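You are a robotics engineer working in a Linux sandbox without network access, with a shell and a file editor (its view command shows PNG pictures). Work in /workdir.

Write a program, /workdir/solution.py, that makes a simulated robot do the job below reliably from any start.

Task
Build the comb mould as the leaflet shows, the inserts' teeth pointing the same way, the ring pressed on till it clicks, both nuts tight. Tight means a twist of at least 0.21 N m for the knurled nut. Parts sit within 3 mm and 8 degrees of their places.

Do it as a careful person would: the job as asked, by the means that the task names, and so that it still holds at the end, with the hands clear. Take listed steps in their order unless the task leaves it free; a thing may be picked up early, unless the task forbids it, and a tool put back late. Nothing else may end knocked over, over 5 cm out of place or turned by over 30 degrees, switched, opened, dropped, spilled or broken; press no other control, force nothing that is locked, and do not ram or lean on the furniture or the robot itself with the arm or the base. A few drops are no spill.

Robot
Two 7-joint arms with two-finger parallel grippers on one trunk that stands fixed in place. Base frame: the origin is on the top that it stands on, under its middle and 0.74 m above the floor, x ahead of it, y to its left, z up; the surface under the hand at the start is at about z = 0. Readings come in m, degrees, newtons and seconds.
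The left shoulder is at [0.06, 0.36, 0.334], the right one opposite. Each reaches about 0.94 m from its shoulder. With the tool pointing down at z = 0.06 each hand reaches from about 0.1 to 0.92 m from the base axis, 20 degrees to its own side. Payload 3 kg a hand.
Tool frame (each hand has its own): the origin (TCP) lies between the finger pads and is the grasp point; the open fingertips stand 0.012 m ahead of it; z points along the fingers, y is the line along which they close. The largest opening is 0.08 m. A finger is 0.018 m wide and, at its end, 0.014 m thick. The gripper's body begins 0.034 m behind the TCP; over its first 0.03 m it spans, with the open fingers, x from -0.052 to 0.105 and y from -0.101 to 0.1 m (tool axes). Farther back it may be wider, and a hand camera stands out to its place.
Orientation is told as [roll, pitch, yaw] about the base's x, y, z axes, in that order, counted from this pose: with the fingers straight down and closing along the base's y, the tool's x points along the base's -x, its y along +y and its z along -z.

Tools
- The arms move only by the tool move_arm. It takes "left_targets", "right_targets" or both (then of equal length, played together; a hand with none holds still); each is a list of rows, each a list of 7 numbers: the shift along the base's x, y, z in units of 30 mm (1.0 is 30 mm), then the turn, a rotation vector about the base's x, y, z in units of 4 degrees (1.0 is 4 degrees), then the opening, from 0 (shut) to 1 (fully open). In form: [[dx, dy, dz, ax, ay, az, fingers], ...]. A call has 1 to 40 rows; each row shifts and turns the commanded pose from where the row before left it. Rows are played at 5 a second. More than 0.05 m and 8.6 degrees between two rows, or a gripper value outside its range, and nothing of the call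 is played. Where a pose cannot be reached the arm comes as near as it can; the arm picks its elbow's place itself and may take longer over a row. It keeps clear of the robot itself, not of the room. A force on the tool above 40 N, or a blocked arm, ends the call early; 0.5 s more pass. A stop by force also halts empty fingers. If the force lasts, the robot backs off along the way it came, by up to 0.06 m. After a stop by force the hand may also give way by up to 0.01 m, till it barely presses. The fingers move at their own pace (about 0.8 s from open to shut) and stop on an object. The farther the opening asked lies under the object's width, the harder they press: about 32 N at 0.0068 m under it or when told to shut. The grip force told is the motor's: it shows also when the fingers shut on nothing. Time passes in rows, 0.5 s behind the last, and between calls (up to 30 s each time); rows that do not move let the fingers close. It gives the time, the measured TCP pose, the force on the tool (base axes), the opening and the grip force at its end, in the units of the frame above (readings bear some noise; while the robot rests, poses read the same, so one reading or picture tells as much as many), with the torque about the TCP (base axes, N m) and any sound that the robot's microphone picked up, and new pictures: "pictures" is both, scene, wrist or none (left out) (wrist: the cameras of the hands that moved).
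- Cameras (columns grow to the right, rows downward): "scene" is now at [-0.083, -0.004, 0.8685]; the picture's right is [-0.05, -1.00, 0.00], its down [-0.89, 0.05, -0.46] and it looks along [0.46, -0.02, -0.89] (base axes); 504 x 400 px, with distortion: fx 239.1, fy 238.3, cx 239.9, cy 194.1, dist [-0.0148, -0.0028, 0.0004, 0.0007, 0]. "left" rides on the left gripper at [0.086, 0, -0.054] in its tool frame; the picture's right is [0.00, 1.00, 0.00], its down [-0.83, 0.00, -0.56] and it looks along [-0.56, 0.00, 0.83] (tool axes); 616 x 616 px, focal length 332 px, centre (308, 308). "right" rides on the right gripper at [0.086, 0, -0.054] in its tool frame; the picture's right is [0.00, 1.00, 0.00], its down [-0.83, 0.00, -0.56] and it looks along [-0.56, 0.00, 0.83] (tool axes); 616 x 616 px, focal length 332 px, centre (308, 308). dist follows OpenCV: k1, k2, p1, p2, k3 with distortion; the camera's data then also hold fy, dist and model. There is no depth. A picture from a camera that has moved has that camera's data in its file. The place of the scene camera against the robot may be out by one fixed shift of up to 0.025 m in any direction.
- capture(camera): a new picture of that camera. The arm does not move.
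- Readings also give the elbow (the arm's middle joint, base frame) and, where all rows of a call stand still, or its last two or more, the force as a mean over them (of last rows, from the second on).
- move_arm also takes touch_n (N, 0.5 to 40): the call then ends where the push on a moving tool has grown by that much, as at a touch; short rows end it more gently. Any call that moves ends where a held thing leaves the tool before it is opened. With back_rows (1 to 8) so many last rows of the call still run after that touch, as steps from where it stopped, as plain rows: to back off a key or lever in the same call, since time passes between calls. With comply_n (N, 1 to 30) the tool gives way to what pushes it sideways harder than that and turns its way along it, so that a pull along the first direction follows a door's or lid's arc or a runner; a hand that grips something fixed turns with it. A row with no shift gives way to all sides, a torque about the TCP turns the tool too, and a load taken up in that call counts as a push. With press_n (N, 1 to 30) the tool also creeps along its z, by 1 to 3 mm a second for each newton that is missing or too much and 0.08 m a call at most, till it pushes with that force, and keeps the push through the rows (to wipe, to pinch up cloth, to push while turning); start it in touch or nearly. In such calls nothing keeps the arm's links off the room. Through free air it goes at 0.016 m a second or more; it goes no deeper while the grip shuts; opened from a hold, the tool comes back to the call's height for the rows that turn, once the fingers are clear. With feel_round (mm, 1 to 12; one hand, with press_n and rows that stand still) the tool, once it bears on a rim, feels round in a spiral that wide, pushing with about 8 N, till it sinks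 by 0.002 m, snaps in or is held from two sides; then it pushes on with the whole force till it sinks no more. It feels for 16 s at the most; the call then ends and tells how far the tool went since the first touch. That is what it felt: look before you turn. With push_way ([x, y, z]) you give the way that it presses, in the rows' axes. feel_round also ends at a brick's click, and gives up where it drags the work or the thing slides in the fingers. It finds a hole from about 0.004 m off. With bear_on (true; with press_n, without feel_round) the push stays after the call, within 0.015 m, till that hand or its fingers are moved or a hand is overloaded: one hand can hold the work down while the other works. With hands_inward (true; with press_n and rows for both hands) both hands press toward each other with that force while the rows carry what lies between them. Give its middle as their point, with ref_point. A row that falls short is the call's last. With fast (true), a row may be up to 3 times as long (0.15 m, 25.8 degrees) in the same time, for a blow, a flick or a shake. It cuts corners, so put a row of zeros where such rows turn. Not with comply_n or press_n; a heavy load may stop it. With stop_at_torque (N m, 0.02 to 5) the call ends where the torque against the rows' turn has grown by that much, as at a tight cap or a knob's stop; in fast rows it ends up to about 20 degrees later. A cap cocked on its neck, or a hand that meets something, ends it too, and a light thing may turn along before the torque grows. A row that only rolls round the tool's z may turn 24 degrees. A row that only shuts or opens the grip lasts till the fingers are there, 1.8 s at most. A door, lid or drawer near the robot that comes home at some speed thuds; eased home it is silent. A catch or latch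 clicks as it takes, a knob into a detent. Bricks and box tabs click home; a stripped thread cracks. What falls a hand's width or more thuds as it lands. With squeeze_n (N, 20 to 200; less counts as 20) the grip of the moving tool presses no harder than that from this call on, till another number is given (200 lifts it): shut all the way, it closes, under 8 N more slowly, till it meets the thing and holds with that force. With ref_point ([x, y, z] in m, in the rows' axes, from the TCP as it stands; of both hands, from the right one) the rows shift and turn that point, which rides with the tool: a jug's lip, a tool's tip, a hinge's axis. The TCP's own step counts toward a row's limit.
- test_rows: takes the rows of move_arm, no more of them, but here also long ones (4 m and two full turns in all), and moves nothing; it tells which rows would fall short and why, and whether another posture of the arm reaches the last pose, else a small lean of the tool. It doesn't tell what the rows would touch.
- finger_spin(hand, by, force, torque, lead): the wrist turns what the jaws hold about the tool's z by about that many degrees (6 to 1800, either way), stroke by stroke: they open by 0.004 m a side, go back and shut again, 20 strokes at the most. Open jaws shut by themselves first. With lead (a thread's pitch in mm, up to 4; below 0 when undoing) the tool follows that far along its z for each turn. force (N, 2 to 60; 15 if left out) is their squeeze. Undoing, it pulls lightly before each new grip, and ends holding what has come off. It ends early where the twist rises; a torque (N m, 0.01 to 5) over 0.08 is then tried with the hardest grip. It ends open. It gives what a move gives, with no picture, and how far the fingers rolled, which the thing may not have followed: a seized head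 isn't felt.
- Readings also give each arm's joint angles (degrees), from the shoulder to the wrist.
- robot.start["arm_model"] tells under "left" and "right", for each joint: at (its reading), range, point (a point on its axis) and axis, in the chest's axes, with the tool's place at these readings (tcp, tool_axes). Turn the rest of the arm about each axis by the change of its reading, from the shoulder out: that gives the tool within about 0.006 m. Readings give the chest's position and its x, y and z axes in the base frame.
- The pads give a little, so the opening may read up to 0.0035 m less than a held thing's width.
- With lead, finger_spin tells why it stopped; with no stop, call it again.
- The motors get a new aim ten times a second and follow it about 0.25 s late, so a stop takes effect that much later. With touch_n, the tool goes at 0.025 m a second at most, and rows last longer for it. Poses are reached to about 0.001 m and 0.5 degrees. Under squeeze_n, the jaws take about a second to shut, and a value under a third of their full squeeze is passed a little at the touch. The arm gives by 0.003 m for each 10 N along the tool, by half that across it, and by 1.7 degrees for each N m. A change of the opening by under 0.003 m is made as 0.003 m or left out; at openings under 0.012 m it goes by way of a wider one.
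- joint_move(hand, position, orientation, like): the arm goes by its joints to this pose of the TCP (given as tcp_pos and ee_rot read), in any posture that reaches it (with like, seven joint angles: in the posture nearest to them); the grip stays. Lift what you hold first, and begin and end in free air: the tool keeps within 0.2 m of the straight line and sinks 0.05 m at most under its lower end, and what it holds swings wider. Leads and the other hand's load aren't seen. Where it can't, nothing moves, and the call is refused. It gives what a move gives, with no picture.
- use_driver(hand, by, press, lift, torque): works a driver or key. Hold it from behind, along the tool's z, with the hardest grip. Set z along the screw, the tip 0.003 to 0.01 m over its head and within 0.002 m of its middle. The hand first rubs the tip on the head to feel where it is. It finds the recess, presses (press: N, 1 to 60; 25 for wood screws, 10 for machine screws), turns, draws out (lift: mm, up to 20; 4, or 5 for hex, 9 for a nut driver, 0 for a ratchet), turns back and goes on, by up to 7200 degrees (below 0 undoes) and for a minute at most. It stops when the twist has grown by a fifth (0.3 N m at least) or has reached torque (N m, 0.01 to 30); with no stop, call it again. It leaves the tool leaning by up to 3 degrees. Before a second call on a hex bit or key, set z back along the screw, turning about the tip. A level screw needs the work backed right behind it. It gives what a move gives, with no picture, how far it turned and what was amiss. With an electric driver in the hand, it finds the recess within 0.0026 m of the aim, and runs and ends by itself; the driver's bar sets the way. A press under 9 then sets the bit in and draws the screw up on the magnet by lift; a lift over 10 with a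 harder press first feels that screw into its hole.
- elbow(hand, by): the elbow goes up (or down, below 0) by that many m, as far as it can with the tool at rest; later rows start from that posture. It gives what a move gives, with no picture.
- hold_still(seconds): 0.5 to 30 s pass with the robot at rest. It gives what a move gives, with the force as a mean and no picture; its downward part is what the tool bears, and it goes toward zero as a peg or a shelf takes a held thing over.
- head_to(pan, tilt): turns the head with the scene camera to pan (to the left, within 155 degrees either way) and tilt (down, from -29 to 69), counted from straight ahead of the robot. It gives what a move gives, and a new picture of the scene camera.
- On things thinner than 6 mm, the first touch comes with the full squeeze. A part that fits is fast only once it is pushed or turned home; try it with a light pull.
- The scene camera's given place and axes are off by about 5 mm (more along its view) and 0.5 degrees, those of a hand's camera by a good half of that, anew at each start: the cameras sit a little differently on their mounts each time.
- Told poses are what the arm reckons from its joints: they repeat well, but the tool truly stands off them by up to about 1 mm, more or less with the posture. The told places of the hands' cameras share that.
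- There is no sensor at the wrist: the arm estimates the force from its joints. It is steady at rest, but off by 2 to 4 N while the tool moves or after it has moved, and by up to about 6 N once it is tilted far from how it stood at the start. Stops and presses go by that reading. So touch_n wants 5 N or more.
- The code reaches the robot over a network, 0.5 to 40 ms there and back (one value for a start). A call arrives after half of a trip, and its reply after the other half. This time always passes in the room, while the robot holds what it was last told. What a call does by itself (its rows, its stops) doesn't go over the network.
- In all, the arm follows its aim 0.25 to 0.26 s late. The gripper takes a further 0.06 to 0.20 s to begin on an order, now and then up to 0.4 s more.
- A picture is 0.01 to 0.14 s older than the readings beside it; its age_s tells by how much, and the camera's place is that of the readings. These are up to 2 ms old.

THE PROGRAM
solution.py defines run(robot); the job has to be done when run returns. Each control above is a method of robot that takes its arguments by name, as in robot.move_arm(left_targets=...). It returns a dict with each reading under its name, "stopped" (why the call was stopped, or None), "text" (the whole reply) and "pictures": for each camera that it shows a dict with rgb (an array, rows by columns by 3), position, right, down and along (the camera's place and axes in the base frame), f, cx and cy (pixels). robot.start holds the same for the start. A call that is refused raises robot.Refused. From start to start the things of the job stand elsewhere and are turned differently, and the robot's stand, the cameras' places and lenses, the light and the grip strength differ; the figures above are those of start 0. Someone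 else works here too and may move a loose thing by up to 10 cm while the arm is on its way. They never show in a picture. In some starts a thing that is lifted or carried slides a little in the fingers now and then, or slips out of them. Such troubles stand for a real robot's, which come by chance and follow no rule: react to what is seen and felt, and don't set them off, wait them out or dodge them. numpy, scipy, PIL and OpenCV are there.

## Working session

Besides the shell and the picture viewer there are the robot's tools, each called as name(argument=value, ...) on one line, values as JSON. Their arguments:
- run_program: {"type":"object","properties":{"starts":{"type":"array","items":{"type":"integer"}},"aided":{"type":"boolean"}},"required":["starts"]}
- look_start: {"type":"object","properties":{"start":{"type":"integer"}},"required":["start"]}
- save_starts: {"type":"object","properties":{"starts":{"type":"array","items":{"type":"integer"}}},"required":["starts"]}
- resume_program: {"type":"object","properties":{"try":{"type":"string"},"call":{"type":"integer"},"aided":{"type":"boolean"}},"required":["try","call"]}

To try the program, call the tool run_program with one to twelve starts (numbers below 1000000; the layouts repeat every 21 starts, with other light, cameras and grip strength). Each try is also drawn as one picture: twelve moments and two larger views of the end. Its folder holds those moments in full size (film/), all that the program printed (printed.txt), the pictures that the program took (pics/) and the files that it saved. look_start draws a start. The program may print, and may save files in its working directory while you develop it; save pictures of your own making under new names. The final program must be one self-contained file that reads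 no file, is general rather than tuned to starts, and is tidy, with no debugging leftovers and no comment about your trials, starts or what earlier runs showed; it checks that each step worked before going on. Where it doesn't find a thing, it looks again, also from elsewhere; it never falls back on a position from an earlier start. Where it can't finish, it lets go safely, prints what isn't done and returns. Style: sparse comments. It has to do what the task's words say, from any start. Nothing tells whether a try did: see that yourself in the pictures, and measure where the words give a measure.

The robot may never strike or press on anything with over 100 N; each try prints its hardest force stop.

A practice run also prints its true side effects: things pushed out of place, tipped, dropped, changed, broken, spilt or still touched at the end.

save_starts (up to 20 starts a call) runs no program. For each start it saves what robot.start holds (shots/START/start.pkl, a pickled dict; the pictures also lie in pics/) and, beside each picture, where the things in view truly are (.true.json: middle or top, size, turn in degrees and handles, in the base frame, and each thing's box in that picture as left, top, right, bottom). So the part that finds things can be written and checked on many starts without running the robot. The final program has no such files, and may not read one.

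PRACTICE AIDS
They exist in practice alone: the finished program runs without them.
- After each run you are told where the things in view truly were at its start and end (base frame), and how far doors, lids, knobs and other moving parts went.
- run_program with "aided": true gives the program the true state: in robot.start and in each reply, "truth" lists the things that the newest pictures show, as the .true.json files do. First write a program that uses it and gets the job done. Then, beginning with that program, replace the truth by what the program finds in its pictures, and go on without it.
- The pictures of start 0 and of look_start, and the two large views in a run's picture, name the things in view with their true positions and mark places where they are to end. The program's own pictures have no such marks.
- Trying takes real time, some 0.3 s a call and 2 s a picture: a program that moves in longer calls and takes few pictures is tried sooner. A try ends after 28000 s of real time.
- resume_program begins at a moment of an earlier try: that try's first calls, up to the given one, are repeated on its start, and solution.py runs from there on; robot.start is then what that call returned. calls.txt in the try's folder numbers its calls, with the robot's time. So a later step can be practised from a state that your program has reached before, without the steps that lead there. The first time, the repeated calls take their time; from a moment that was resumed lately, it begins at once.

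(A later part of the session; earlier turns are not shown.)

```bash
cd /workdir; cat src/e_arm.py; cat src/g_plan.py
```

```text
# ---------------------------------------------------------------- the robot's own shape

def hand_boxes(opening):
    """Pads, knuckles, palm, rear box, camera and its bracket, as (pose, half sizes) in the tool frame."""
    y = opening / 2 / MM
    boxes = [((0, s * (y + 7.2), 3), (9, 7.2, 9), 0) for s in (-1, 1)]
    boxes += [((0, s * (y + 15), -21), (11, 12, 15), 0) for s in (-1, 1)]
    boxes += [((0, 0, -74), (24, 102, 39), 0), ((-36, 0, -64), (16, 17, 18), 0),
              ((94, 0, -68), (14, 16, 14), -34), ((56, 0, -86), (30, 10, 6), -21)]
    return [(shift(*np.multiply(c, MM)) @ turn(y=pitch), np.multiply(half, MM)) for c, half, pitch in boxes]


def box_distance(T, half, points):
    """From boxes at the poses T (B, 4, 4) to the points (N, 3)."""
    d = np.abs((points - T[:, None, :3, 3]) @ T[:, :3, :3]) - half
    return np.linalg.norm(np.maximum(d, 0), axis=2) + np.minimum(d.max(2), 0)


def segment_distance(a, b, points):
    ab, ap = (b - a)[:, None], points - a[:, None]
    t = np.clip((ap * ab).sum(2) / ((ab * ab).sum(2) + 1e-12), 0, 1)
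    return np.linalg.norm(ap - t[..., None] * ab, axis=2)


def beads(a, b, radius, step=None):
    points = span(a, b, step or 0.7 * radius)
    return np.column_stack([points, np.full(len(points), radius)])


def box_beads(T, half, step):
    """Points on the top and the sides of a box, as spheres of no size."""
    points = grid(*(span(-h, h, step) for h in half))
    shell = ((np.abs(points) > half - 1e-6) & (np.sign(points) * T[2, :3] > -0.5)).any(1)
    return np.column_stack([apply(T, points[shell]), np.zeros(shell.sum())])


def thing_beads(thing):
    shape = thing.shape
    if thing.kind == "leaflet":
        points = shape.rows[:, :3]
    elif shape.round:
        rim = shape.hull()[::2]
        points = np.vstack([rim, rim[::2] * (0.4, 0.4, 1), (rim + np.roll(rim, 12, 0))[:12] / 2])
    else:
        return np.vstack([box_beads(T, half, 0.008) for T, half in thing.blocks()])
    return np.column_stack([apply(thing.pose, points), np.zeros(len(points))])


POST = np.vstack([beads((0, 0, 0), (0, 0, 0.035), 0.053, 0.012), beads((0, 0, 0.06), (0, 0, 0.08), 0.045),
                  beads((-0.07, 0, 0.105), (0.06, 0, 0.105), 0.026, 0.01),
                  beads((0.01, 0, 0.11), (-0.2, 0, 0.87), 0.033), [[-0.12, 0, 0.88, 0.1]]])
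# Convex solids as rows (outward normal, offset): wall, window frame and sill on the bench; the leaflet on its stand.
WALLS = [[(0, -1, 0, 0.5)], [(0, -1, 0, 0.465), (-1, 0, 0, -0.37)], [(0, -1, 0, 0.395), (-1, 0, 0, -0.37), (0, 0, 1, -0.19)]]
EASEL = [(0, -0.882, 0.472, -0.0835), (1, 0, 0, -0.21), (-1, 0, 0, -0.21), (0, 1, 0, -0.097), (0, 0, 1, -0.266)]
PARK = np.radians([0, -40, 0, 115, 0, 105, 0])


class Chain:
    """One arm's kinematics, for many postures at once; angles in radians."""

    def __init__(self, model, chest):
        self.at = np.radians(model["at"])
        self.low, self.high = (np.radians(model["range"]) + np.radians([4, -4])).T
        self.low[3] = np.radians(33)
        frames = []
        for point, axis in zip(model["point"], unit(np.array(model["axis"]))):
            x = unit(np.cross(axis, np.eye(3)[np.abs(axis).argmin()]))
            frames.append(shift(*point))
            frames[-1][:3, :3] = np.column_stack([x, np.cross(axis, x), axis])
        frames.append(shift(*model["tcp"]))
        frames[-1][:3, :3] = Rotation.from_matrix(np.transpose(model["tool_axes"])).as_matrix()
        self.links = [chest @ frames[0]] + [inv(a) @ b for a, b in zip(frames, frames[1:])]
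        self.shoulder, self.sense = self.links[0][:3, 3], np.sign(self.links[0][2, 2])
        x, y, _ = self.shoulder
        self.pedestal = np.vstack([beads((x, y, 0), (x, y, 0.13), 0.099, 0.03), beads((x, y, 0.15), (x, y, 0.3), 0.087)]
                                  + [beads((x - 0.01, y + s, 0.01), (x - 0.12, y + s, 0.03), 0.07) for s in (-0.04, 0.04)])
        self.bad_postures = np.zeros((0, 7))

    def shun(self, q):
        self.bad_postures = np.vstack([self.bad_postures, q])

    def shunned(self, q):
        """Which postures are close to one that has led to trouble."""
        return (np.abs(np.atleast_2d(q)[:, None] - self.bad_postures).max(2) < 0.12).any(1)

    def frames(self, q):
        angle = np.atleast_2d(q) - self.at
        spin = np.tile(np.eye(4), (len(angle), 7, 1, 1))
        spin[..., 0, 0] = spin[..., 1, 1] = np.cos(angle)
        spin[..., 1, 0], spin[..., 0, 1] = np.sin(angle), -np.sin(angle)
        T, out = np.eye(4), []
        for j in range(7):
            T = T @ self.links[j] @ spin[:, j]
            out.append(T)
        return np.stack(out + [T @ self.links[7]], 1)

    def tool(self, q):
        return self.frames(q)[:, 7]

    def solve(self, goals, seed=None):
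        """Postures for the tool poses, with the elbow upright or as in the seed, and which of them are valid."""
        if seed is None:
            away = goals[:, :2, 3] - self.shoulder[:2]
            heading = np.arctan2(away[:, 1], away[:, 0])
            yaw = np.arctan2(-goals[:, 0, 1], goals[:, 1, 1])
            q = np.tile(np.radians([0, 20, 0, 125, 0, 35, 0]), (len(goals), 1))
            q[:, 0], q[:, 6] = self.sense * heading, self.sense * (heading - yaw)
        else:
            q = np.array(np.broadcast_to(seed, (len(goals), 7)))
        swivel = q[:, 2].copy()
        for i in range(26):
            F = self.frames(q)
            error = np.hstack([goals[:, :3, 3] - F[:, 7, :3, 3],
                               0.3 * rotvec_of(goals[:, :3, :3] @ F[:, 7, :3, :3].transpose(0, 2, 1))])
            axes = F[:, :7, :3, 2]
            J = np.concatenate([np.cross(axes, F[:, 7:, :3, 3] - F[:, :7, :3, 3]), 0.3 * axes], 2)
            hold = np.array([0, 0, 4e-3, 0, 3e-4, 0, 0]) * (i < 18)
            wish = np.zeros_like(q)
            wish[:, 2], wish[:, 4] = swivel - q[:, 2], -q[:, 4]
            step = np.linalg.solve(J @ J.transpose(0, 2, 1) + np.diag(hold + 2e-4),
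                                   J @ error[..., None] + (hold * wish)[..., None])[..., 0]
            q += step / np.maximum(1, np.abs(step).max(1, keepdims=True) / 0.4)
            q[:, :6] = np.clip(q[:, :6], self.low[:6], self.high[:6])
        if seed is None:
            middle = (self.low[6] + self.high[6]) / 2
            q[:, 6] = middle + wrap(q[:, 6] - middle, 2 * np.pi)
        return q, (np.linalg.norm(error, axis=1) < 1e-3) & (q[:, 6] > self.low[6]) & (q[:, 6] < self.high[6])

    @staticmethod
    def capsules(F):
        """Ends and radius of: shoulder, upper arm, elbow, forearm, wrist."""
        shoulder, upper, elbow, wrist, tool = (F[:, j, :3, 3] for j in (1, 2, 3, 5, 7))
        a2, a4, a5, a6, z = (F[:, j, :3, 2] for j in (1, 3, 4, 5, 7))
        back = a5 * np.sign(((elbow - wrist) * a5).sum(1, keepdims=True))
        return [(shoulder - 0.06 * a2, shoulder + 0.06 * a2, 0.068), (shoulder, upper, 0.06), (upper, elbow, 0.06),
                (elbow - 0.05 * a4, elbow + 0.05 * a4, 0.06), (wrist + 0.36 * back, wrist, 0.058),
                *[(wrist + 0.2 * back + s * 0.03 * a6, wrist + s * 0.07 * a6, 0.05) for s in (-1, 1)],
                (wrist, tool - 0.207 * z, 0.055), (tool - 0.155 * z, tool - 0.25 * z, 0.05),
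                (tool - 0.14 * z, tool - 0.14 * z - 0.045 * (F[:, 7, :3, 0] + F[:, 7, :3, 1]), 0.028)]

    def beads(self, q):
        F = self.frames(q)
        parts = [beads(a[0], b[0], r + 0.012) for a, b, r in self.capsules(F)]
        hand = [(-0.085, 0.085, 0, -0.07, 0.045), (-0.045, 0.045, 0, -0.01, 0.03), (0, 0, 0.09, -0.07, 0.03)]
        parts += [beads(*apply(F[0, 7], np.array([[x, y0, z], [x, y1, z]])), r) for y0, y1, x, z, r in hand]
        return np.vstack([self.pedestal, *parts])


class Space:
    """What one arm has to keep clear of."""

    def __init__(self, chain, solids, cloud, floor):
        self.chain, self.solids, self.cloud, self.floor = chain, solids, cloud, floor

    def near(self, places, radius, cloud):
        low, high = places.min(0) - radius - 0.06, places.max(0) + radius + 0.06
        return cloud[((cloud[:, :3] + cloud[:, 3:] > low) & (cloud[:, :3] - cloud[:, 3:] < high)).all(1)]

    def from_solids(self, points):
        return np.min([(points @ planes[:, :3].T + planes[:, 3]).max(-1) for planes in self.solids], (0, -1))

    def hand_room(self, tools, boxes, floor=True):
        """Least distance, up to 0.06 m, from the boxes that ride with the tool to anything."""
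        room = np.full(len(tools), 0.06)
        everything = np.vstack([self.cloud, self.chain.pedestal])
        for local, half in boxes:
            T = tools @ local
            corners = apply(T, CORNERS * half)
            room = np.minimum(room, self.from_solids(corners))
            if floor:
                room = np.minimum(room, corners[..., 2].min(1) - self.floor)
            cloud = self.near(corners.reshape(-1, 3), 0, everything)
            if len(cloud):
                room = np.minimum(room, (box_distance(T, half, cloud[:, :3]) - cloud[:, 3]).min(1))
        return room

    def link_room(self, F):
        room = np.full(len(F), 0.06)
        for k, (a, b, radius) in list(enumerate(self.chain.capsules(F)))[2:]:
            ends = np.stack([a, b], 1)
            room = np.minimum(room, self.from_solids(ends) - radius)
            cloud = np.vstack([self.cloud, self.chain.pedestal]) if k > 6 else self.cloud
            cloud = self.near(ends.reshape(-1, 3), radius, cloud)
            if len(cloud):
                room = np.minimum(room, (segment_distance(a, b, cloud[:, :3]) - cloud[:, 3]).min(1) - radius)
        return room

    def room(self, q, boxes):
        F = self.chain.frames(q)
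        room = np.concatenate([np.minimum(self.hand_room(f[:, 7], boxes), self.link_room(f))
                               for f in np.split(F, range(24, len(F), 24))])
        return np.where(self.chain.shunned(q), np.minimum(room, 0.004), room)

    def edge_free(self, a, b, boxes, margin, ends):
        """Is the straight way between two postures clear? Close to the route's ends it may be as tight as they are."""
        q = np.linspace(a, b, int(np.abs(b - a) @ (0.6, 0.6, 0.3, 0.4, 0.2, 0.2, 0.12) / 0.02) + 3)
        need = np.full(len(q), margin)
        for end, room in ends:
            need = np.minimum(need, room - 0.002 + 0.04 * np.maximum(np.abs(q - end).max(1) - 0.05, 0))
        return bool((self.room(q, boxes) >= need).all())

    def route(self, start, goal, boxes, margin, low=False):
        """Postures that lead from start to goal, found in a lazily checked road map."""
        chain = self.chain
        ends = list(zip((start, goal), self.room(np.array([start, goal]), boxes)))
        if ends[1][1] < -0.002:
            return None
        if self.edge_free(start, goal, boxes, margin, ends):
            return [goal]
        rng = np.random.default_rng(0)
        for scatter in (0.0, 0.1, 0.25):
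            t, rise, sideways = grid(np.linspace(0, 1, 5), (0.03, 0.06, 0.1, 0.16, 0.24, 0.34), (0, 1)).T
            seeds = start + t[:, None] * (goal - start)
            poses = chain.tool(seeds)
            inward = unit(np.array([0.45, 0.0]) - poses[:, :2, 3])
            poses[:, :2, 3] += sideways[:, None] * (0.08 * inward + scatter * rng.normal(size=inward.shape))
            poses[:, 2, 3] += rise
            nodes, valid = chain.solve(poses, seeds)
            nodes = nodes[valid]
            nodes = np.vstack([start, goal, nodes[self.room(nodes, boxes) > margin]]) if len(nodes) else [start, goal]
            way = self.cheapest(np.array(nodes), lambda a, b: self.edge_free(a, b, boxes, margin, ends), low)
            if way:
                return way
        return None

    def cheapest(self, nodes, free, low):
        height = self.chain.tool(nodes)[:, 2, 3]
        cost = np.linalg.norm((nodes[:, None] - nodes) * (1, 1, 1, 1, 0.5, 0.5, 0.3), axis=2) + 0.15
        cost *= 1 + 6 * low * (height[:, None] + height)
        reached, queue = {}, [(0.0, 0.0, 0, 0)]
        for _ in range(400):
            while queue and queue[0][2] in reached:
                heapq.heappop(queue)
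            if not queue:
                return None
            _, so_far, node, before = heapq.heappop(queue)
            if node and not free(nodes[before], nodes[node]):
                continue
            reached[node] = reached[before] + [nodes[node]] if node else []
            if node == 1:
                return reached[1]
            for k in set(range(len(nodes))) - set(reached):
                total = so_far + cost[node, k]
                heapq.heappush(queue, (total + 1.5 * cost[k, 1] * (k != 1), total, k, node))
        return None


# ---------------------------------------------------------------- choosing grasps

# How high over a part's foot the fingertips take it, in mm.
TIPS = {"spacer": 17, "ejector": 4, "spring": 11, "cavity": 3, "brass": 8.5, "copper": 8.5, "bush": 3,
        "top": 4, "sprue": 12.5, "ring": 3, "nut": 5}
LEANS = (0, 15, -15, 25, -25, 35, -35, 45, 55)

# The tool's pose in the part's frame when shut, how far to the side of that the open hand comes down,
# and the stance in which the part is set down again.
Grasp = namedtuple("Grasp", "arm tool width side cost stance", defaults=[UPRIGHT])


def lowest(boxes, tools):
    return np.min([apply(tools @ T, CORNERS * half)[..., 2].min(-1) for T, half in boxes], 0)


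def leaning(tilt):
    """The tool leaning about the line along which it closes, with its lowest corner at z = 0."""
    tool = turn(y=tilt) @ DOWN
    return up(tool, -lowest(hand_boxes(0.0)[:1], tool))


def hand_fits(thing, tools, width, stance):
    """With which of the tool poses, given in the part's frame, is the hand clear of the part and of the bench?"""
    boxes, body = hand_boxes(width), apply(inv(thing.pose), thing_beads(thing)[:, :3])
    clear = np.min([box_distance(tools @ T, half, body).min(1) for T, half in boxes[4:]], 0) > 2 * MM
    return clear & (lowest(boxes, stance @ tools) > 1.5 * MM)


def with_sides(arms, grasp):
    return [grasp._replace(arm=arm, side=side * MM, cost=grasp.cost + abs(side) / 5)
            for arm in arms for side in (0, 9, -9)]


def grasps_for(arms, thing, fetching):
    """Grasps for an upright part; for fetching they may lean and lie off its middle."""
    size, tips, grasps = thing.extent, TIPS[thing.kind] * MM, []
    yaws, tilts, offsets = (0, 180), (0,), (0, 0.12, -0.12) if thing.kind == "ejector" else (0,)
    if fetching:
        tips = np.clip(size[2] - 11 * MM, 2 * MM, tips)
        yaws, tilts, offsets = (0, 90, 180, 270), LEANS, (0, 0.12, -0.12, 0.24, -0.24)
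    elif thing.kind == "spacer":
        yaws, tilts, offsets = (90, 270), (0, 28), (0, 0.24)
    if thing.spins:
        yaws, offsets = (0,), (0,)
    for yaw, tilt, offset in itertools.product(yaws, tilts, offsets):
        length, width = size[:2] if yaw % 180 == 0 else size[1::-1]
        tool = turn(z=yaw) @ shift(offset * length, 0, tips) @ leaning(tilt)
        if width < 0.06 and hand_fits(thing, tool[None], width, UPRIGHT)[0]:
            grasp = Grasp(None, tool, width, 0.0, abs(tilt) / (40 if tilt > 0 else 25) + abs(offset) * length / 0.03)
            grasps += with_sides(arms, grasp) if fetching else [grasp._replace(arm=arm) for arm in arms]
    return grasps


def pad_share(thing, tools):
    """How much of a firm hold the pads get on the part from each of the tool poses, up to 1."""
    middle, half = np.split(thing.shape.boxes[0], 2)
    if thing.shape.round:
        half = half * Z
    else:
        half = half * (np.abs(tools[0, :3, 1]) < 0.5)
    core = middle + grid(*[span(-h, h, MM) for h in half])
    x, _, z = np.moveaxis(apply(inv(tools), core), -1, 0)
    count = ((np.abs(x) < 8 * MM) & (z > -5 * MM) & (z < 11 * MM)).sum(1)
    return np.minimum(count / (9 if thing.shape.round else 120), 1)


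def turning_grasps(arms, thing):
    """Grasps for a fallen part, which turn it towards upright about the line along which the fingers close."""
    shape, now, grasps = thing.shape, tilt_of(thing.stance), []
    for yaw, tilt in itertools.product((0,) if thing.spins else range(0, 360, 180 if shape.round else 90), LEANS):
        lying = turn(z=-yaw) @ thing.stance
        length, width, height = np.ptp(apply(lying, shape.hull()), axis=0)
        places = grid(span(-0.6 * length, 0.6 * length, max(1.5 * MM, length / 20)), [0], span(2 * MM, height, height / 8))
        tools = np.array([inv(lying) @ shift(*place) @ leaning(tilt) for place in places])
        hold = pad_share(thing, tools)
        tools, hold = tools[hold > 0.4], hold[hold > 0.4]
        if width > 0.06 or not len(tools):
            continue
        cost = 3 * (1 - hold) + np.linalg.norm(tools[:, :3, 3] - shape.boxes[0, :3], axis=1) / 0.03
        cost[~hand_fits(thing, tools, width, thing.stance)] = np.inf
        for then, way in itertools.product(shape.tilts, (1, -1)):
            stance = shape.resting(turn(y=way * (now - then)) @ lying)
            lean = tilt + way * (now - then)
            if then < now + 1 and abs(tilt_of(stance) - then) < 1 and min(LEANS) - 6 < lean < max(LEANS) + 6:
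                total = np.where(hand_fits(thing, tools, width, stance), cost, np.inf)
                if total.min() < np.inf:
                    total += (abs(tilt) + abs(lean)) / 60 + then / 8
                    grasps += with_sides(arms, Grasp(None, tools[total.argmin()], width, 0.0, total.min(), stance))
    return grasps


def fetch_grasps(arms, thing):
    return grasps_for(arms, thing, True) if thing.upright else turning_grasps(arms, thing)


def pushes_for(arms, thing, heading):
    """Poses of the nearly shut hand just behind the part, for a push along the heading."""
    size, pushes = thing.extent, []
    length = size[0] if thing.spins or heading % 180 == 0 else size[1]
    for yaw, tilt in itertools.product((0, 90, 180, 270), (0, 15, -15, 25, -25, 35, 45)):
        tool = up(turn(z=yaw) @ leaning(tilt), 3 * MM)
        corners = np.vstack([apply(tool @ T, CORNERS * half) for T, half in hand_boxes(FINGER_GAP)])
        front = corners[corners[:, 2] < size[2] + 5 * MM, 0].max()
        tool = inv(thing.stance) @ turn(z=heading) @ shift(-length / 2 - front - 3 * MM) @ tool
        pushes += [Grasp(arm, tool, 0.0, 0.0, abs(tilt) / 40 + yaw % 180 / 90) for arm in arms if front < 0.03]
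    return pushes


def opening_for(grasp):
    return min(grasp.width + FINGER_GAP + 2 * abs(grasp.side), 0.08)


def rise_at(cell, thing, pose):
    """How far above this place the part is free to travel."""
    return OVER_STUDS - thing.bottom(pose) if cell.over_mould(pose) else HOVER


class Visits:
    """What it costs to bring a hand down to each place with each grasp: guessed first, worked out on demand.

    With most_drop the part is set down, and may be let go that far above the place; without, it is picked up.
    """

    def __init__(self, cell, thing, places, grasps, most_drop=None):
        self.picking, self.most_drop, self.grasps = most_drop is None, most_drop or 0.0, grasps
        self.rise = rise_at(cell, thing, places.reshape(-1, 4, 4)[0])
        self.spaces = {arm: cell.space(arm, but=[thing], other_parked=True) for arm in cell.arms}
        self.tools = places[..., None, :, :] @ np.array([g.tool @ shift(y=g.side * self.picking) for g in grasps])
        shape = self.tools.shape[:-2]
        self.cost, self.drop, self.q = np.full(shape, np.inf), np.full(shape, np.nan), np.zeros((*shape, 2, 7))
        for arm in {g.arm for g in grasps}:
            own = np.broadcast_to([g.arm is arm for g in grasps], shape)
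            above, high = arm.chain.solve(up(self.tools[own], self.rise))
            below, low = arm.chain.solve(self.tools[own], above)
            self.q[own] = q = np.stack([above, below], 1)
            play = np.minimum(q - arm.chain.low, arm.chain.high - q).min((1, 2))
            valid = high & low & (np.abs(above - below).max(1) < 1.2)
            self.cost[own] = np.where(valid, 0.03 / (np.abs(play) + 0.03) + 1.0 + 8 * arm.chain.shunned(above), np.inf)
        if self.picking:
            self.cost += [g.cost + 0.2 * g.arm.parked for g in grasps]

    def entry(self, index):
        """This table's entry for an index into tables that are broadcast together."""
        return tuple(k % n for k, n in zip(index[-self.cost.ndim:], self.cost.shape))

    def refine(self, k):
        """Puts the room around hand and arm into a guessed cost; tells whether that was still to do."""
        if not np.isnan(self.drop[k]):
            return False
        grasp = self.grasps[k[-1]]
        space, boxes = self.spaces[grasp.arm], hand_boxes(opening_for(grasp) if self.picking else grasp.width + LET_GO)
        heights = np.r_[span(0, self.most_drop, 0.002), span(self.most_drop, self.rise, 0.012)]
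        poses = np.array([up(self.tools[k], h) for h in heights])
        pads = boxes[:2] + hand_boxes(grasp.width)[:2] * bool(grasp.side)
        room = np.minimum(space.hand_room(poses, pads, floor=False), space.hand_room(poses, boxes[2:]))
        room = np.minimum.accumulate(room[::-1])[::-1]
        costs = np.where((room > 1.4 * MM) & (heights <= self.most_drop), 0.005 / np.maximum(room, MM) + heights / 0.006, np.inf)
        links = space.link_room(space.chain.frames(self.q[k])).min() if costs.min() < np.inf else 0.0
        self.cost[k] += costs.min() + 0.015 / links - 1.0 if links > 0.003 else np.inf
        self.drop[k] = heights[costs.argmin()]
        return True


def cheapest_way(*tables, extra=0.0):
    """The cost and the index of the cheapest combination of visits, or None."""
    while True:
        total = sum(table.cost for table in tables) + extra
        best = np.unravel_index(total.argmin(), total.shape)
        if total[best] == np.inf:
            return None
        if not any(table.refine(table.entry(best)) for table in tables):
            return total[best], best


def spun(poses, period, step=30):
    """The poses, each turned in all the ways that leave a part of that period looking the same."""
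    return np.array([pose @ turn(z=yaw) for pose in poses for yaw in np.arange(0, 360, period or step)])


def free_spots(cell, thing, count=8):
    """Places on the bench, well apart, where the part can be set down; and what speaks against each."""
    spots = cell.bench_spots()
    space = cell.space(cell.arms[0], but=[thing], other_parked=True)
    cloud = np.vstack([space.cloud, cell.arms[0].chain.pedestal])
    cloud = cloud[cloud[:, 2] < 0.12]
    room = np.min(np.linalg.norm(spots[:, None, :2] - cloud[:, :2], axis=2) - cloud[:, 3], 1)
    room = np.minimum(room, space.from_solids(spots[:, None])) - np.linalg.norm(thing.shape.size) / 2
    inner = (np.abs(apply(inv(cell.tape.pose), spots)[:, :2]) < (0.42, 0.24)).all(1)
    way = sum(np.linalg.norm(spots - pose[:3, 3], axis=1) for pose in (thing.pose, cell.base.pose))
    awkward = np.linalg.norm(spots[:, :2] - (0.48, 0), axis=1)
    cost = np.where(inner & (room > 0.01), 0.04 / np.clip(room, 0.01, 0.08) + 2 * way + 4 * awkward, np.inf)
    chosen = []
    for k in np.argsort(cost)[:np.isfinite(cost).sum()]:
        if len(chosen) < count and all(np.linalg.norm(spots[k] - spots[j]) > 0.09 for j in chosen):
            chosen.append(k)
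    return [shift(*spots[k, :2]) for k in chosen], cost[chosen]
```

```bash
cd /workdir; cat src/f_cell.py src/h_work.py
```

```text
# ---------------------------------------------------------------- moving

PARTS = {"base": 1, "top": 1, "cavity": 1, "ejector": 1, "spacer": 2, "brass": 1, "copper": 1, "stand": 1,
         "ring": 1, "nut": 2, "spring": 2, "bush": 2, "sprue": 1}
HOVER, OVER_STUDS, FINGER_GAP, LET_GO = 0.045, 0.117, 0.012, 0.006


class Trouble(Exception):
    """Something went wrong that a fresh look and a new attempt may put right."""


class Refusal(Trouble):
    """The robot would not take a call."""


class Arm:
    """One arm: tool is its measured pose, aim the commanded one, grip its load's pose in the tool frame."""

    def __init__(self, cell, name):
        self.cell, self.name, start = cell, name, cell.robot.start
        chest = shift(*start["chest position"])
        chest[:3, :3] = np.transpose(start["chest axes"])
        self.chain = Chain(start["arm_model"][name], chest)
        self.eye, self.bias, self.fingers, self.parked = Eye(), np.eye(4), 0.08, False
        self.load = self.grasp = self.grip = None
        self.read(start)
        self.aim = self.tool
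        self.mount = inv(self.tool) @ View(start["pictures"][name], self.eye).told

    def read(self, reply):
        self.tool = shift(*reply[f"{self.name}_tcp_pos"])
        self.tool[:3, :3] = Rotation.from_euler("xyz", reply[f"{self.name}_ee_rot"], degrees=True).as_matrix()
        self.tool = self.tool @ DOWN @ self.bias
        self.q = np.radians(reply[f"{self.name}_joint angles"])
        self.opening = reply[f"{self.name}_opening"]
        self.force = np.array(reply[f"{self.name}_force"])

    def call(self, control, aim=None, **arguments):
        reply = self.cell.call(control, **arguments)
        arrived = aim is not None and not reply["stopped"] and np.abs(aim - self.tool)[:3, 3].max() < 0.008
        self.aim = aim if arrived else self.tool
        if self.load:
            thing = self.load
            thing.pose = self.tool @ self.grip
            if "left the tool" in (reply["stopped"] or "") or self.opening < self.grasp.width - 0.005:
                self.load = None
                note("SLIP at", thing.pose[:3, 3] * 1e3, "in base", (inv(self.cell.base.pose) @ thing.pose)[:3, 3] * 1e3, reply["time_s"])
                self.cell.lose(thing, "slipped out")
        return reply

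    def boxes(self):
        held = [(self.grip @ shift(*b[:3]), b[3:]) for b in self.load.shape.boxes] if self.load else []
        return hand_boxes(max(self.opening, self.fingers)) + held

    def rows(self, rows, aim=None, **how):
        targets = [[*map(float, row), self.fingers / 0.08] for row in rows]
        return self.call("move_arm", aim, **{f"{self.name}_targets": targets}, **how)

    def move(self, goal, pace=0.012, **how):
        """A straight line to the goal in rows of at most pace; tells whether it ran to its end."""
        step, swing = goal[:3, 3] - self.aim[:3, 3], np.degrees(rotvec_of(goal @ inv(self.aim)))
        count = min(int(max(np.linalg.norm(step) / pace, np.linalg.norm(swing) / 4)) + 1, 40)
        self.parked = False
        return not self.rows([np.r_[step / 0.03, swing / 4] / count] * count, goal, **how)["stopped"]

    def go(self, goal):
        if not self.move(goal):
            raise Trouble(f"the {self.name} arm was stopped")

    def rise(self, free=HOVER):
        """Goes straight up till the hand and its load are above whatever they are among."""
        tips = self.tool @ shift(z=0.015)
        lowest = min(self.load.bottom(), tips[2, 3]) if self.load else tips[2, 3]
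        if self.cell.over_mould(self.load.pose if self.load else tips, 0.03):
            free = max(free, OVER_STUDS)
        if lowest < free - 0.004:
            self.go(up(self.aim, free - lowest))

    def set_fingers(self, opening):
        if opening != self.fingers:
            self.fingers = opening
            self.rows(np.zeros((3, 6)), self.aim)

    def let_go(self):
        self.load = None
        self.set_fingers(min(self.grasp.width + LET_GO, 0.08))

    def swing(self, q, splits=3):
        """Moves by the joints, in shorter swings if the robot finds no way for a long one."""
        pose = self.chain.tool(q)[0]
        angles = Rotation.from_matrix((pose @ DOWN)[:3, :3]).as_euler("xyz", degrees=True)
        self.parked = False
        try:
            reply = self.call("joint_move", pose @ self.bias, hand=self.name, position=pose[:3, 3].tolist(),
                              orientation=angles.tolist(), like=np.degrees(q).tolist())
        except Refusal:
            note("refused", splits, np.degrees(self.q), np.degrees(q))
            if not splits:
                raise
            self.swing((self.q + q) / 2, splits - 1)
            self.swing(q, splits - 1)
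        else:
            if reply["stopped"]:
                raise Refusal(reply["stopped"])

    def travel(self, q):
        way = self.cell.space(self).route(self.q, q, self.boxes(), 0.015, low=bool(self.load))
        try:
            if way is None:
                raise Refusal(f"no free way for the {self.name} arm")
            for posture in way:
                self.swing(posture)
        except Refusal:
            self.chain.shun([q, self.q] if way else q)
            raise

    def park(self):
        if self.parked:
            return
        postures = np.radians([(swing, -lean, 0, 115, 0, 65 + lean, swing)
                               for lean in (40, 55) for swing in (0, -15, 15, -30, 30)])
        room = self.cell.space(self).room(postures, self.boxes())
        self.travel(postures[np.minimum(room, 0.04).argmax()])
        self.parked = True

    def look(self):
        self.call("hold_still", self.aim, seconds=0.5)
        picture = self.cell.robot.capture(camera=self.name)["pictures"][self.name]
        view = View(picture, self.eye, self.mount, self.opening)
        if self.load:
            self.load.pose = view.tool @ self.grip
            view.blind += self.load.blocks()
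        return view


class Cell:
    """The robot and what it knows of the bench."""

    def __init__(self, robot):
        self.robot, self.things = robot, []
        self.tape = self.leaflet = self.base = None
        self.arms = [Arm(self, name) for name in HANDS]
        self.surveyed, self.clicks, self.rng = False, 0, np.random.default_rng(0)

    def call(self, control, **arguments):
        try:
            reply = getattr(self.robot, control)(**arguments)
        except self.robot.Refused as refusal:
            raise Refusal(f"{control} was refused: {refusal}") from refusal
        for arm in self.arms:
            arm.read(reply)
        self.clicks += any(sound in str(reply.get("heard")) for sound in ("snap", "click"))
        return reply

    def other(self, arm):
        return self.arms[1 - self.arms.index(arm)]

    def space(self, arm, but=(), other_parked=False):
        other = self.other(arm)
        cloud = [POST, other.chain.beads(PARK if other_parked else other.q), thing_beads(self.leaflet)]
        cloud += [thing_beads(t) for t in self.things if t is not arm.load and t not in but]
        solids = [planes @ inv(self.tape.pose) for planes in WALLS] + [EASEL @ inv(self.leaflet.pose)]
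        return Space(arm.chain, solids, np.vstack(cloud), 0.0 if self.surveyed else 0.11)

    def scene_view(self):
        return View(self.robot.capture(camera="scene")["pictures"]["scene"], Eye())

    def find_room(self, scene, views):
        """Finds bench and leaflet in the scene picture and corrects them by the hands' views."""
        match, self.leaflet, bench = find_leaflet(scene, find_bench(scene)[1])
        self.tape = Thing("tape", bench, tape_shape())
        search(views, self.tape, 0.04, 2, [self.leaflet])
        self.leaflet.pose = self.tape.pose @ inv(bench) @ self.leaflet.pose
        search(views, self.leaflet, 0.03, 3)
        fit(views, [self.tape, self.leaflet], [self.leaflet])
        return match > 0.4

    def viewpoints(self, spots, height, sides=3):
        """For each arm, postures from which the spots are seen from several sides."""
        low, high = spots.min(0) - height, spots.max(0) + height
        places = grid(span(low[0], high[0], height / 3), span(low[1], high[1], height / 3), np.arange(0, 360, 60))
        poses = placed(shift(z=height), places) @ DOWN
        cameras = poses @ self.arms[0].mount
        rays = (spots - cameras[:, None, :3, 3]) @ poses[:, :3, :3]
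        slope = rays[..., :2] / rays[..., 2:]
        cover = (np.abs(slope[..., 0] + 0.36) < 0.44) & (np.abs(slope[..., 1]) < 0.62)
        away = cameras[:, None, :2, 3] - spots[:, :2]
        side = (np.arctan2(away[..., 1], away[..., 0]) / np.pi * 2 % 4).astype(int) % 4
        options = []
        for arm in self.arms:
            reach = np.linalg.norm(poses[:, :2, 3] - arm.chain.shoulder[:2], axis=1)
            own_side = poses[:, 1, 3] * np.sign(arm.chain.shoulder[1]) > -0.12
            ks = np.flatnonzero(cover.any(1) & own_side & (poses[:, 0, 3] > 0.16) & (reach > 0.3) & (reach < 0.8))
            q, valid = arm.chain.solve(poses[ks])
            space = self.space(arm, other_parked=True)
            options += [(k, arm, space, posture, 1 - 0.3 * reach[k]) for k, posture in zip(ks[valid], q[valid])]
        ks, ease = np.array([o[0] for o in options], int), np.array([o[4] for o in options])
        worth, index, plan = np.ones((len(spots), 4)), np.arange(len(spots)), {arm: [] for arm in self.arms}
        while len(ks):
            gain = (cover[ks] * worth[index, side[ks]]).sum(1) * ease
            k, arm, space, posture, _ = options[gain.argmax()]
            if gain.max() < 0.3 ** (sides - 1) * min(len(spots), 30):
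                break
            ease[gain.argmax()] = 0
            if space.room(posture, hand_boxes(0.08))[0] > 0.035:
                plan[arm].append(posture)
                worth[cover[k]] *= 0.3
                worth[index[cover[k]], side[k, cover[k]]] *= 0.3
        return plan

    def tour(self, spots, height, sides=3):
        views = []
        for arm, postures in self.viewpoints(spots, height, sides).items():
            if postures:
                self.other(arm).park()
                arm.set_fingers(0.0 if arm.load else 0.08)
            while postures:
                nearest = np.argmin([np.abs((q - arm.q) * (1, 1, 1, 1, 1, 1, 0.4)).max() for q in postures])
                try:
                    arm.travel(postures.pop(nearest))
                    views.append(arm.look())
                except Trouble as trouble:
                    print("a view is left out:", trouble)
        return views

    def bench_spots(self):
        spots = apply(self.tape.pose, grid(span(-0.55, 0.55, 0.04), span(-0.38, 0.34, 0.04), [0.0]))
        reach = np.min([np.linalg.norm(spots[:, :2] - arm.chain.shoulder[:2], axis=1) for arm in self.arms], 0)
        free = self.space(self.arms[0]).from_solids(spots[:, None]) > 0.01
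        return spots[free & (spots[:, 0] > 0.02) & (reach > 0.11) & (reach < 0.93)]

    def obstacles(self):
        """The things that are known to stand somewhere."""
        return [t for t in self.things if not (t.lost or t.seated and self.base.lost)
                and all(t is not arm.load for arm in self.arms)] + [self.leaflet]

    def face_base(self):
        """The base looks the same from both sides; its -y, where the teeth will point, is to face the robot."""
        if self.base.pose[:2, 1] @ self.base.pose[:2, 3] < 0:
            self.base.pose = self.base.pose @ turn(z=180)

    def survey(self):
        """Looks the bench over, calibrates the hand cameras and finds the parts."""
        pictures = self.robot.start["pictures"]
        first = [View(pictures[arm.name], arm.eye, arm.mount) for arm in self.arms]
        for view in first:
            view.eye.sight([view])
        self.find_room(View(pictures["scene"], Eye()), first)
        spots = self.bench_spots()
        views = first + self.tour(spots, 0.24)
        eyes = [arm.eye for arm in self.arms]
        for eye in eyes:
            eye.sight([v for v in views if v.eye is eye])
        fit(views, [self.tape, self.leaflet], [self.leaflet], eyes=eyes)
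        for kind, count in PARTS.items():
            self.things += recognise(views, kind, spots, self.obstacles(), count=count)
        for thing in self.things:
            thing.pose = flat(thing.pose)
        fit(views, self.things + [self.tape], self.obstacles(), eyes=eyes)
        for arm in self.arms:
            arm.bias = shift(*finger_offset([v for v in views if v.eye is arm.eye]))
            arm.mount, arm.tool, arm.aim = inv(arm.bias) @ arm.mount, arm.tool @ arm.bias, arm.aim @ arm.bias
        for kind, count in PARTS.items():
            for _ in range(count - sum(thing.kind == kind for thing in self.things)):
                self.things.append(Thing(kind, shift(x=-9.0)))
                self.things[-1].lost = kind != "stand"
        self.base = self.things_of("base")[0]
        self.base.seated = self.surveyed = True
        self.face_base()

    def over_mould(self, pose, margin=0.0):
        return self.base and (np.abs((inv(self.base.pose) @ pose)[:2, 3]) < self.base.shape.size[:2] / 2 + margin).all()

    def things_of(self, kind):
        return [thing for thing in self.things if thing.kind == kind]

    def lose(self, thing, how):
        thing.lost = True
        raise Trouble(f"the {thing.kind} {how}")

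    def mould_spots(self):
        """Places on top of the plates and blocks of the mould."""
        tops = [thing.blocks()[0] for thing in self.things if thing.seated and not thing.shape.round]
        return np.vstack([apply(T, grid(span(-x, x, 0.04), span(-y, y, 0.04), [z])) for T, (x, y, z) in tops])

    def place_base(self, pose):
        change = pose @ inv(self.base.pose)
        for thing in self.things:
            if thing.seated:
                thing.pose = change @ thing.pose

    def take_stock(self, views, spots):
        """Checks the loose things among the spots, and finds the lost ones that the views show there."""
        for thing in self.obstacles()[:-1]:
            near = best_views(views, thing, self.obstacles())
            if not thing.seated and len(near) > 1 and np.linalg.norm(spots - thing.pose[:3, 3], axis=1).min() < 0.03:
                thing.lost = confirm(near, copy.copy(thing), self.obstacles(), reaches=(3, 2, 1.5)) < 0.8 * FOUND
        for thing in [thing for thing in self.things if thing.lost]:
            stances = [UPRIGHT] if thing.kind in ("base", "stand") else thing.shape.stances()
            for found in recognise(views, thing.kind, spots, self.obstacles(), stances):
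                if thing is self.base:
                    self.place_base(min(spun([flat(found.pose)], 180), key=lambda p: -p[:2, 0] @ thing.pose[:2, 0]))
                else:
                    thing.pose, thing.stance = found.pose, found.stance
                thing.lost = False

    def look_for(self, thing, more_spots):
        """Looks for a lost thing around its last place, then farther and farther from it."""
        for arm in self.arms:
            arm.rise(0.1)
        thing.pose = up(thing.pose, -thing.bottom())
        spots = self.bench_spots()
        if not self.base.lost:
            spots = np.vstack([spots, self.mould_spots(), more_spots])
        for reach, height in ((0.14, 0.2), (0.3, 0.22), (np.inf, self.rng.uniform(0.18, 0.28))):
            near = spots[np.linalg.norm(spots[:, :2] - thing.pose[:2, 3], axis=1) < reach]
            if len(near):
                self.take_stock(self.tour(near, height), near)
            if not thing.lost:
                return
        raise Trouble(f"the {thing.kind} can't be found")


# ---------------------------------------------------------------- the steps of the leaflet

# In mm: the seat along its host and over the bench, the way from first contact down to it, the most it may slide alone.
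Step = namedtuple("Step", "kind host x z lead drop")
STEPS = [
    Step("spacer", "base", -STUD, 16, 81, 18), Step("spacer", "base", STUD, 16, 81, 18),
    Step("ejector", "base", 0, 16, 9, 4),
    Step("spring", "ejector", -RETURN_PIN, 26, 29, 20), Step("spring", "ejector", RETURN_PIN, 26, 29, 20),
    Step("cavity", "base", 0, 48, 49, 0),
    Step("brass", "cavity", -25.2, 58, 6, 0), Step("copper", "cavity", 25.2, 58, 6, 0),
    Step("bush", "base", -STUD, 64, 33, 0), Step("bush", "base", STUD, 64, 33, 0),
    Step("top", "base", 0, 64, 33, 0),
    Step("sprue", "top", 0, 73, 11, 0),
    Step("ring", "sprue", 0, 84, 12, 0),
    Step("nut", "base", -STUD, 84, 13, 0), Step("nut", "base", STUD, 84, 13, 0),
]
DEAR = 12.0

# The part's pose as it is taken, its turn on its seat, and how far above the seat the hand lets go.
Plan = namedtuple("Plan", "cost thing pose grasp yaw drop", defaults=[None, None])


def seat_of(cell, step):
    host = cell.things_of(step.host)[0]
    place = inv(cell.base.pose) @ host.pose
    yaw = 0.0 if host.spins else wrap(yaw_of(place), 180)
    return cell.base.pose @ planar(*place[:2, 3], yaw) @ shift(step.x * MM, 0, step.z * MM)


def like_poses(thing, pose):
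    return spun([pose], 0, 15) if thing.spins else pose[None]


def seat_visits(cell, thing, step, grasps):
    seats = spun([seat_of(cell, step)], thing.shape.period, 15)
    return seats, Visits(cell, thing, seats, grasps, step.drop * MM)


def direct_plan(cell, thing, step, held=None):
    """How to bring the part to its seat with one grasp: any good one, or the one it is held with."""
    if not thing.upright:
        return None
    grasps, poses = [held] if held else grasps_for(cell.arms, thing, False), like_poses(thing, thing.pose)
    seats, put = seat_visits(cell, thing, step, grasps)
    way = cheapest_way(put, extra=np.zeros((1, 1, 1))) if held else cheapest_way(put, Visits(cell, thing, poses[:, None], grasps))
    if way is None:
        return None
    cost, (p, s, g) = way
    return Plan(cost, thing, poses[p], grasps[g], yaw_of(inv(seats[0]) @ seats[s]), put.drop[s, g])


def fetch_plan(cell, thing):
    """How to get hold of the part at all, to set it down somewhere handier."""
    grasps, poses = fetch_grasps(cell.arms, thing), like_poses(thing, thing.pose)
    way = cheapest_way(Visits(cell, thing, poses, grasps)) if grasps else None
    return way and Plan(way[0], thing, poses[way[1][0]], grasps[way[1][1]])


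def resting_place(cell, thing, held, step):
    """Where to set the held part down so that the next grasp brings it to its seat, or nearer to upright."""
    spots, costs = free_spots(cell, thing)
    places = spun(spots, 0)[:, None] @ held.stance
    extra = np.repeat(costs, len(places) // len(spots))[:, None, None]
    put, rested = Visits(cell, thing, places, [held], 0.0), Thing(thing.kind, held.stance, stance=held.stance)
    grasps = grasps_for(cell.arms, rested, False) if rested.upright else turning_grasps(cell.arms, rested)
    grasps = sorted((g for g in grasps if not g.side), key=lambda g: g.cost)[:16]
    onward = [Visits(cell, thing, places, grasps)] if grasps else []
    if rested.upright:
        onward.append(seat_visits(cell, thing, step, grasps)[1])
    way = cheapest_way(put, *onward, extra=extra) or cheapest_way(put, extra=extra)
    if way is None:
        raise Trouble(f"no free place for the {thing.kind}")
    return places[way[1][0], 0]


def shove_plan(cell, thing):
    """A push that brings a part which no grasp can reach to where one can: the hand's pose and the part's way."""
    start, options = thing.pose, []
    space = cell.space(cell.arms[0], but=[thing], other_parked=True)
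    body = [(shift(*b[:3]), b[3:]) for b in thing.shape.boxes]
    for heading, length in itertools.product(range(0, 360, 30 if thing.spins else 90), (0.02, 0.035, 0.07)):
        way = (thing.footing @ turn(z=heading))[:3, 0] * length
        poses = np.array([shift(*part) @ start for part in span(way / 4, way, 0.01)])
        pushes = pushes_for(cell.arms, thing, heading)
        if space.hand_room(poses, body, floor=False).min() > 0.004:
            found = cheapest_way(Visits(cell, thing, start, pushes), Visits(cell, thing, poses[-1], pushes))
            thing.pose = poses[-1]
            fetch = found and fetch_plan(cell, thing)
            thing.pose = start
            if fetch:
                options.append((found[0] + fetch.cost + 10 * length, pushes[found[1][0]], way))
    if not options:
        raise Trouble(f"no hand can get at the {thing.kind}")
    return min(options, key=lambda option: option[0])[1:]
```

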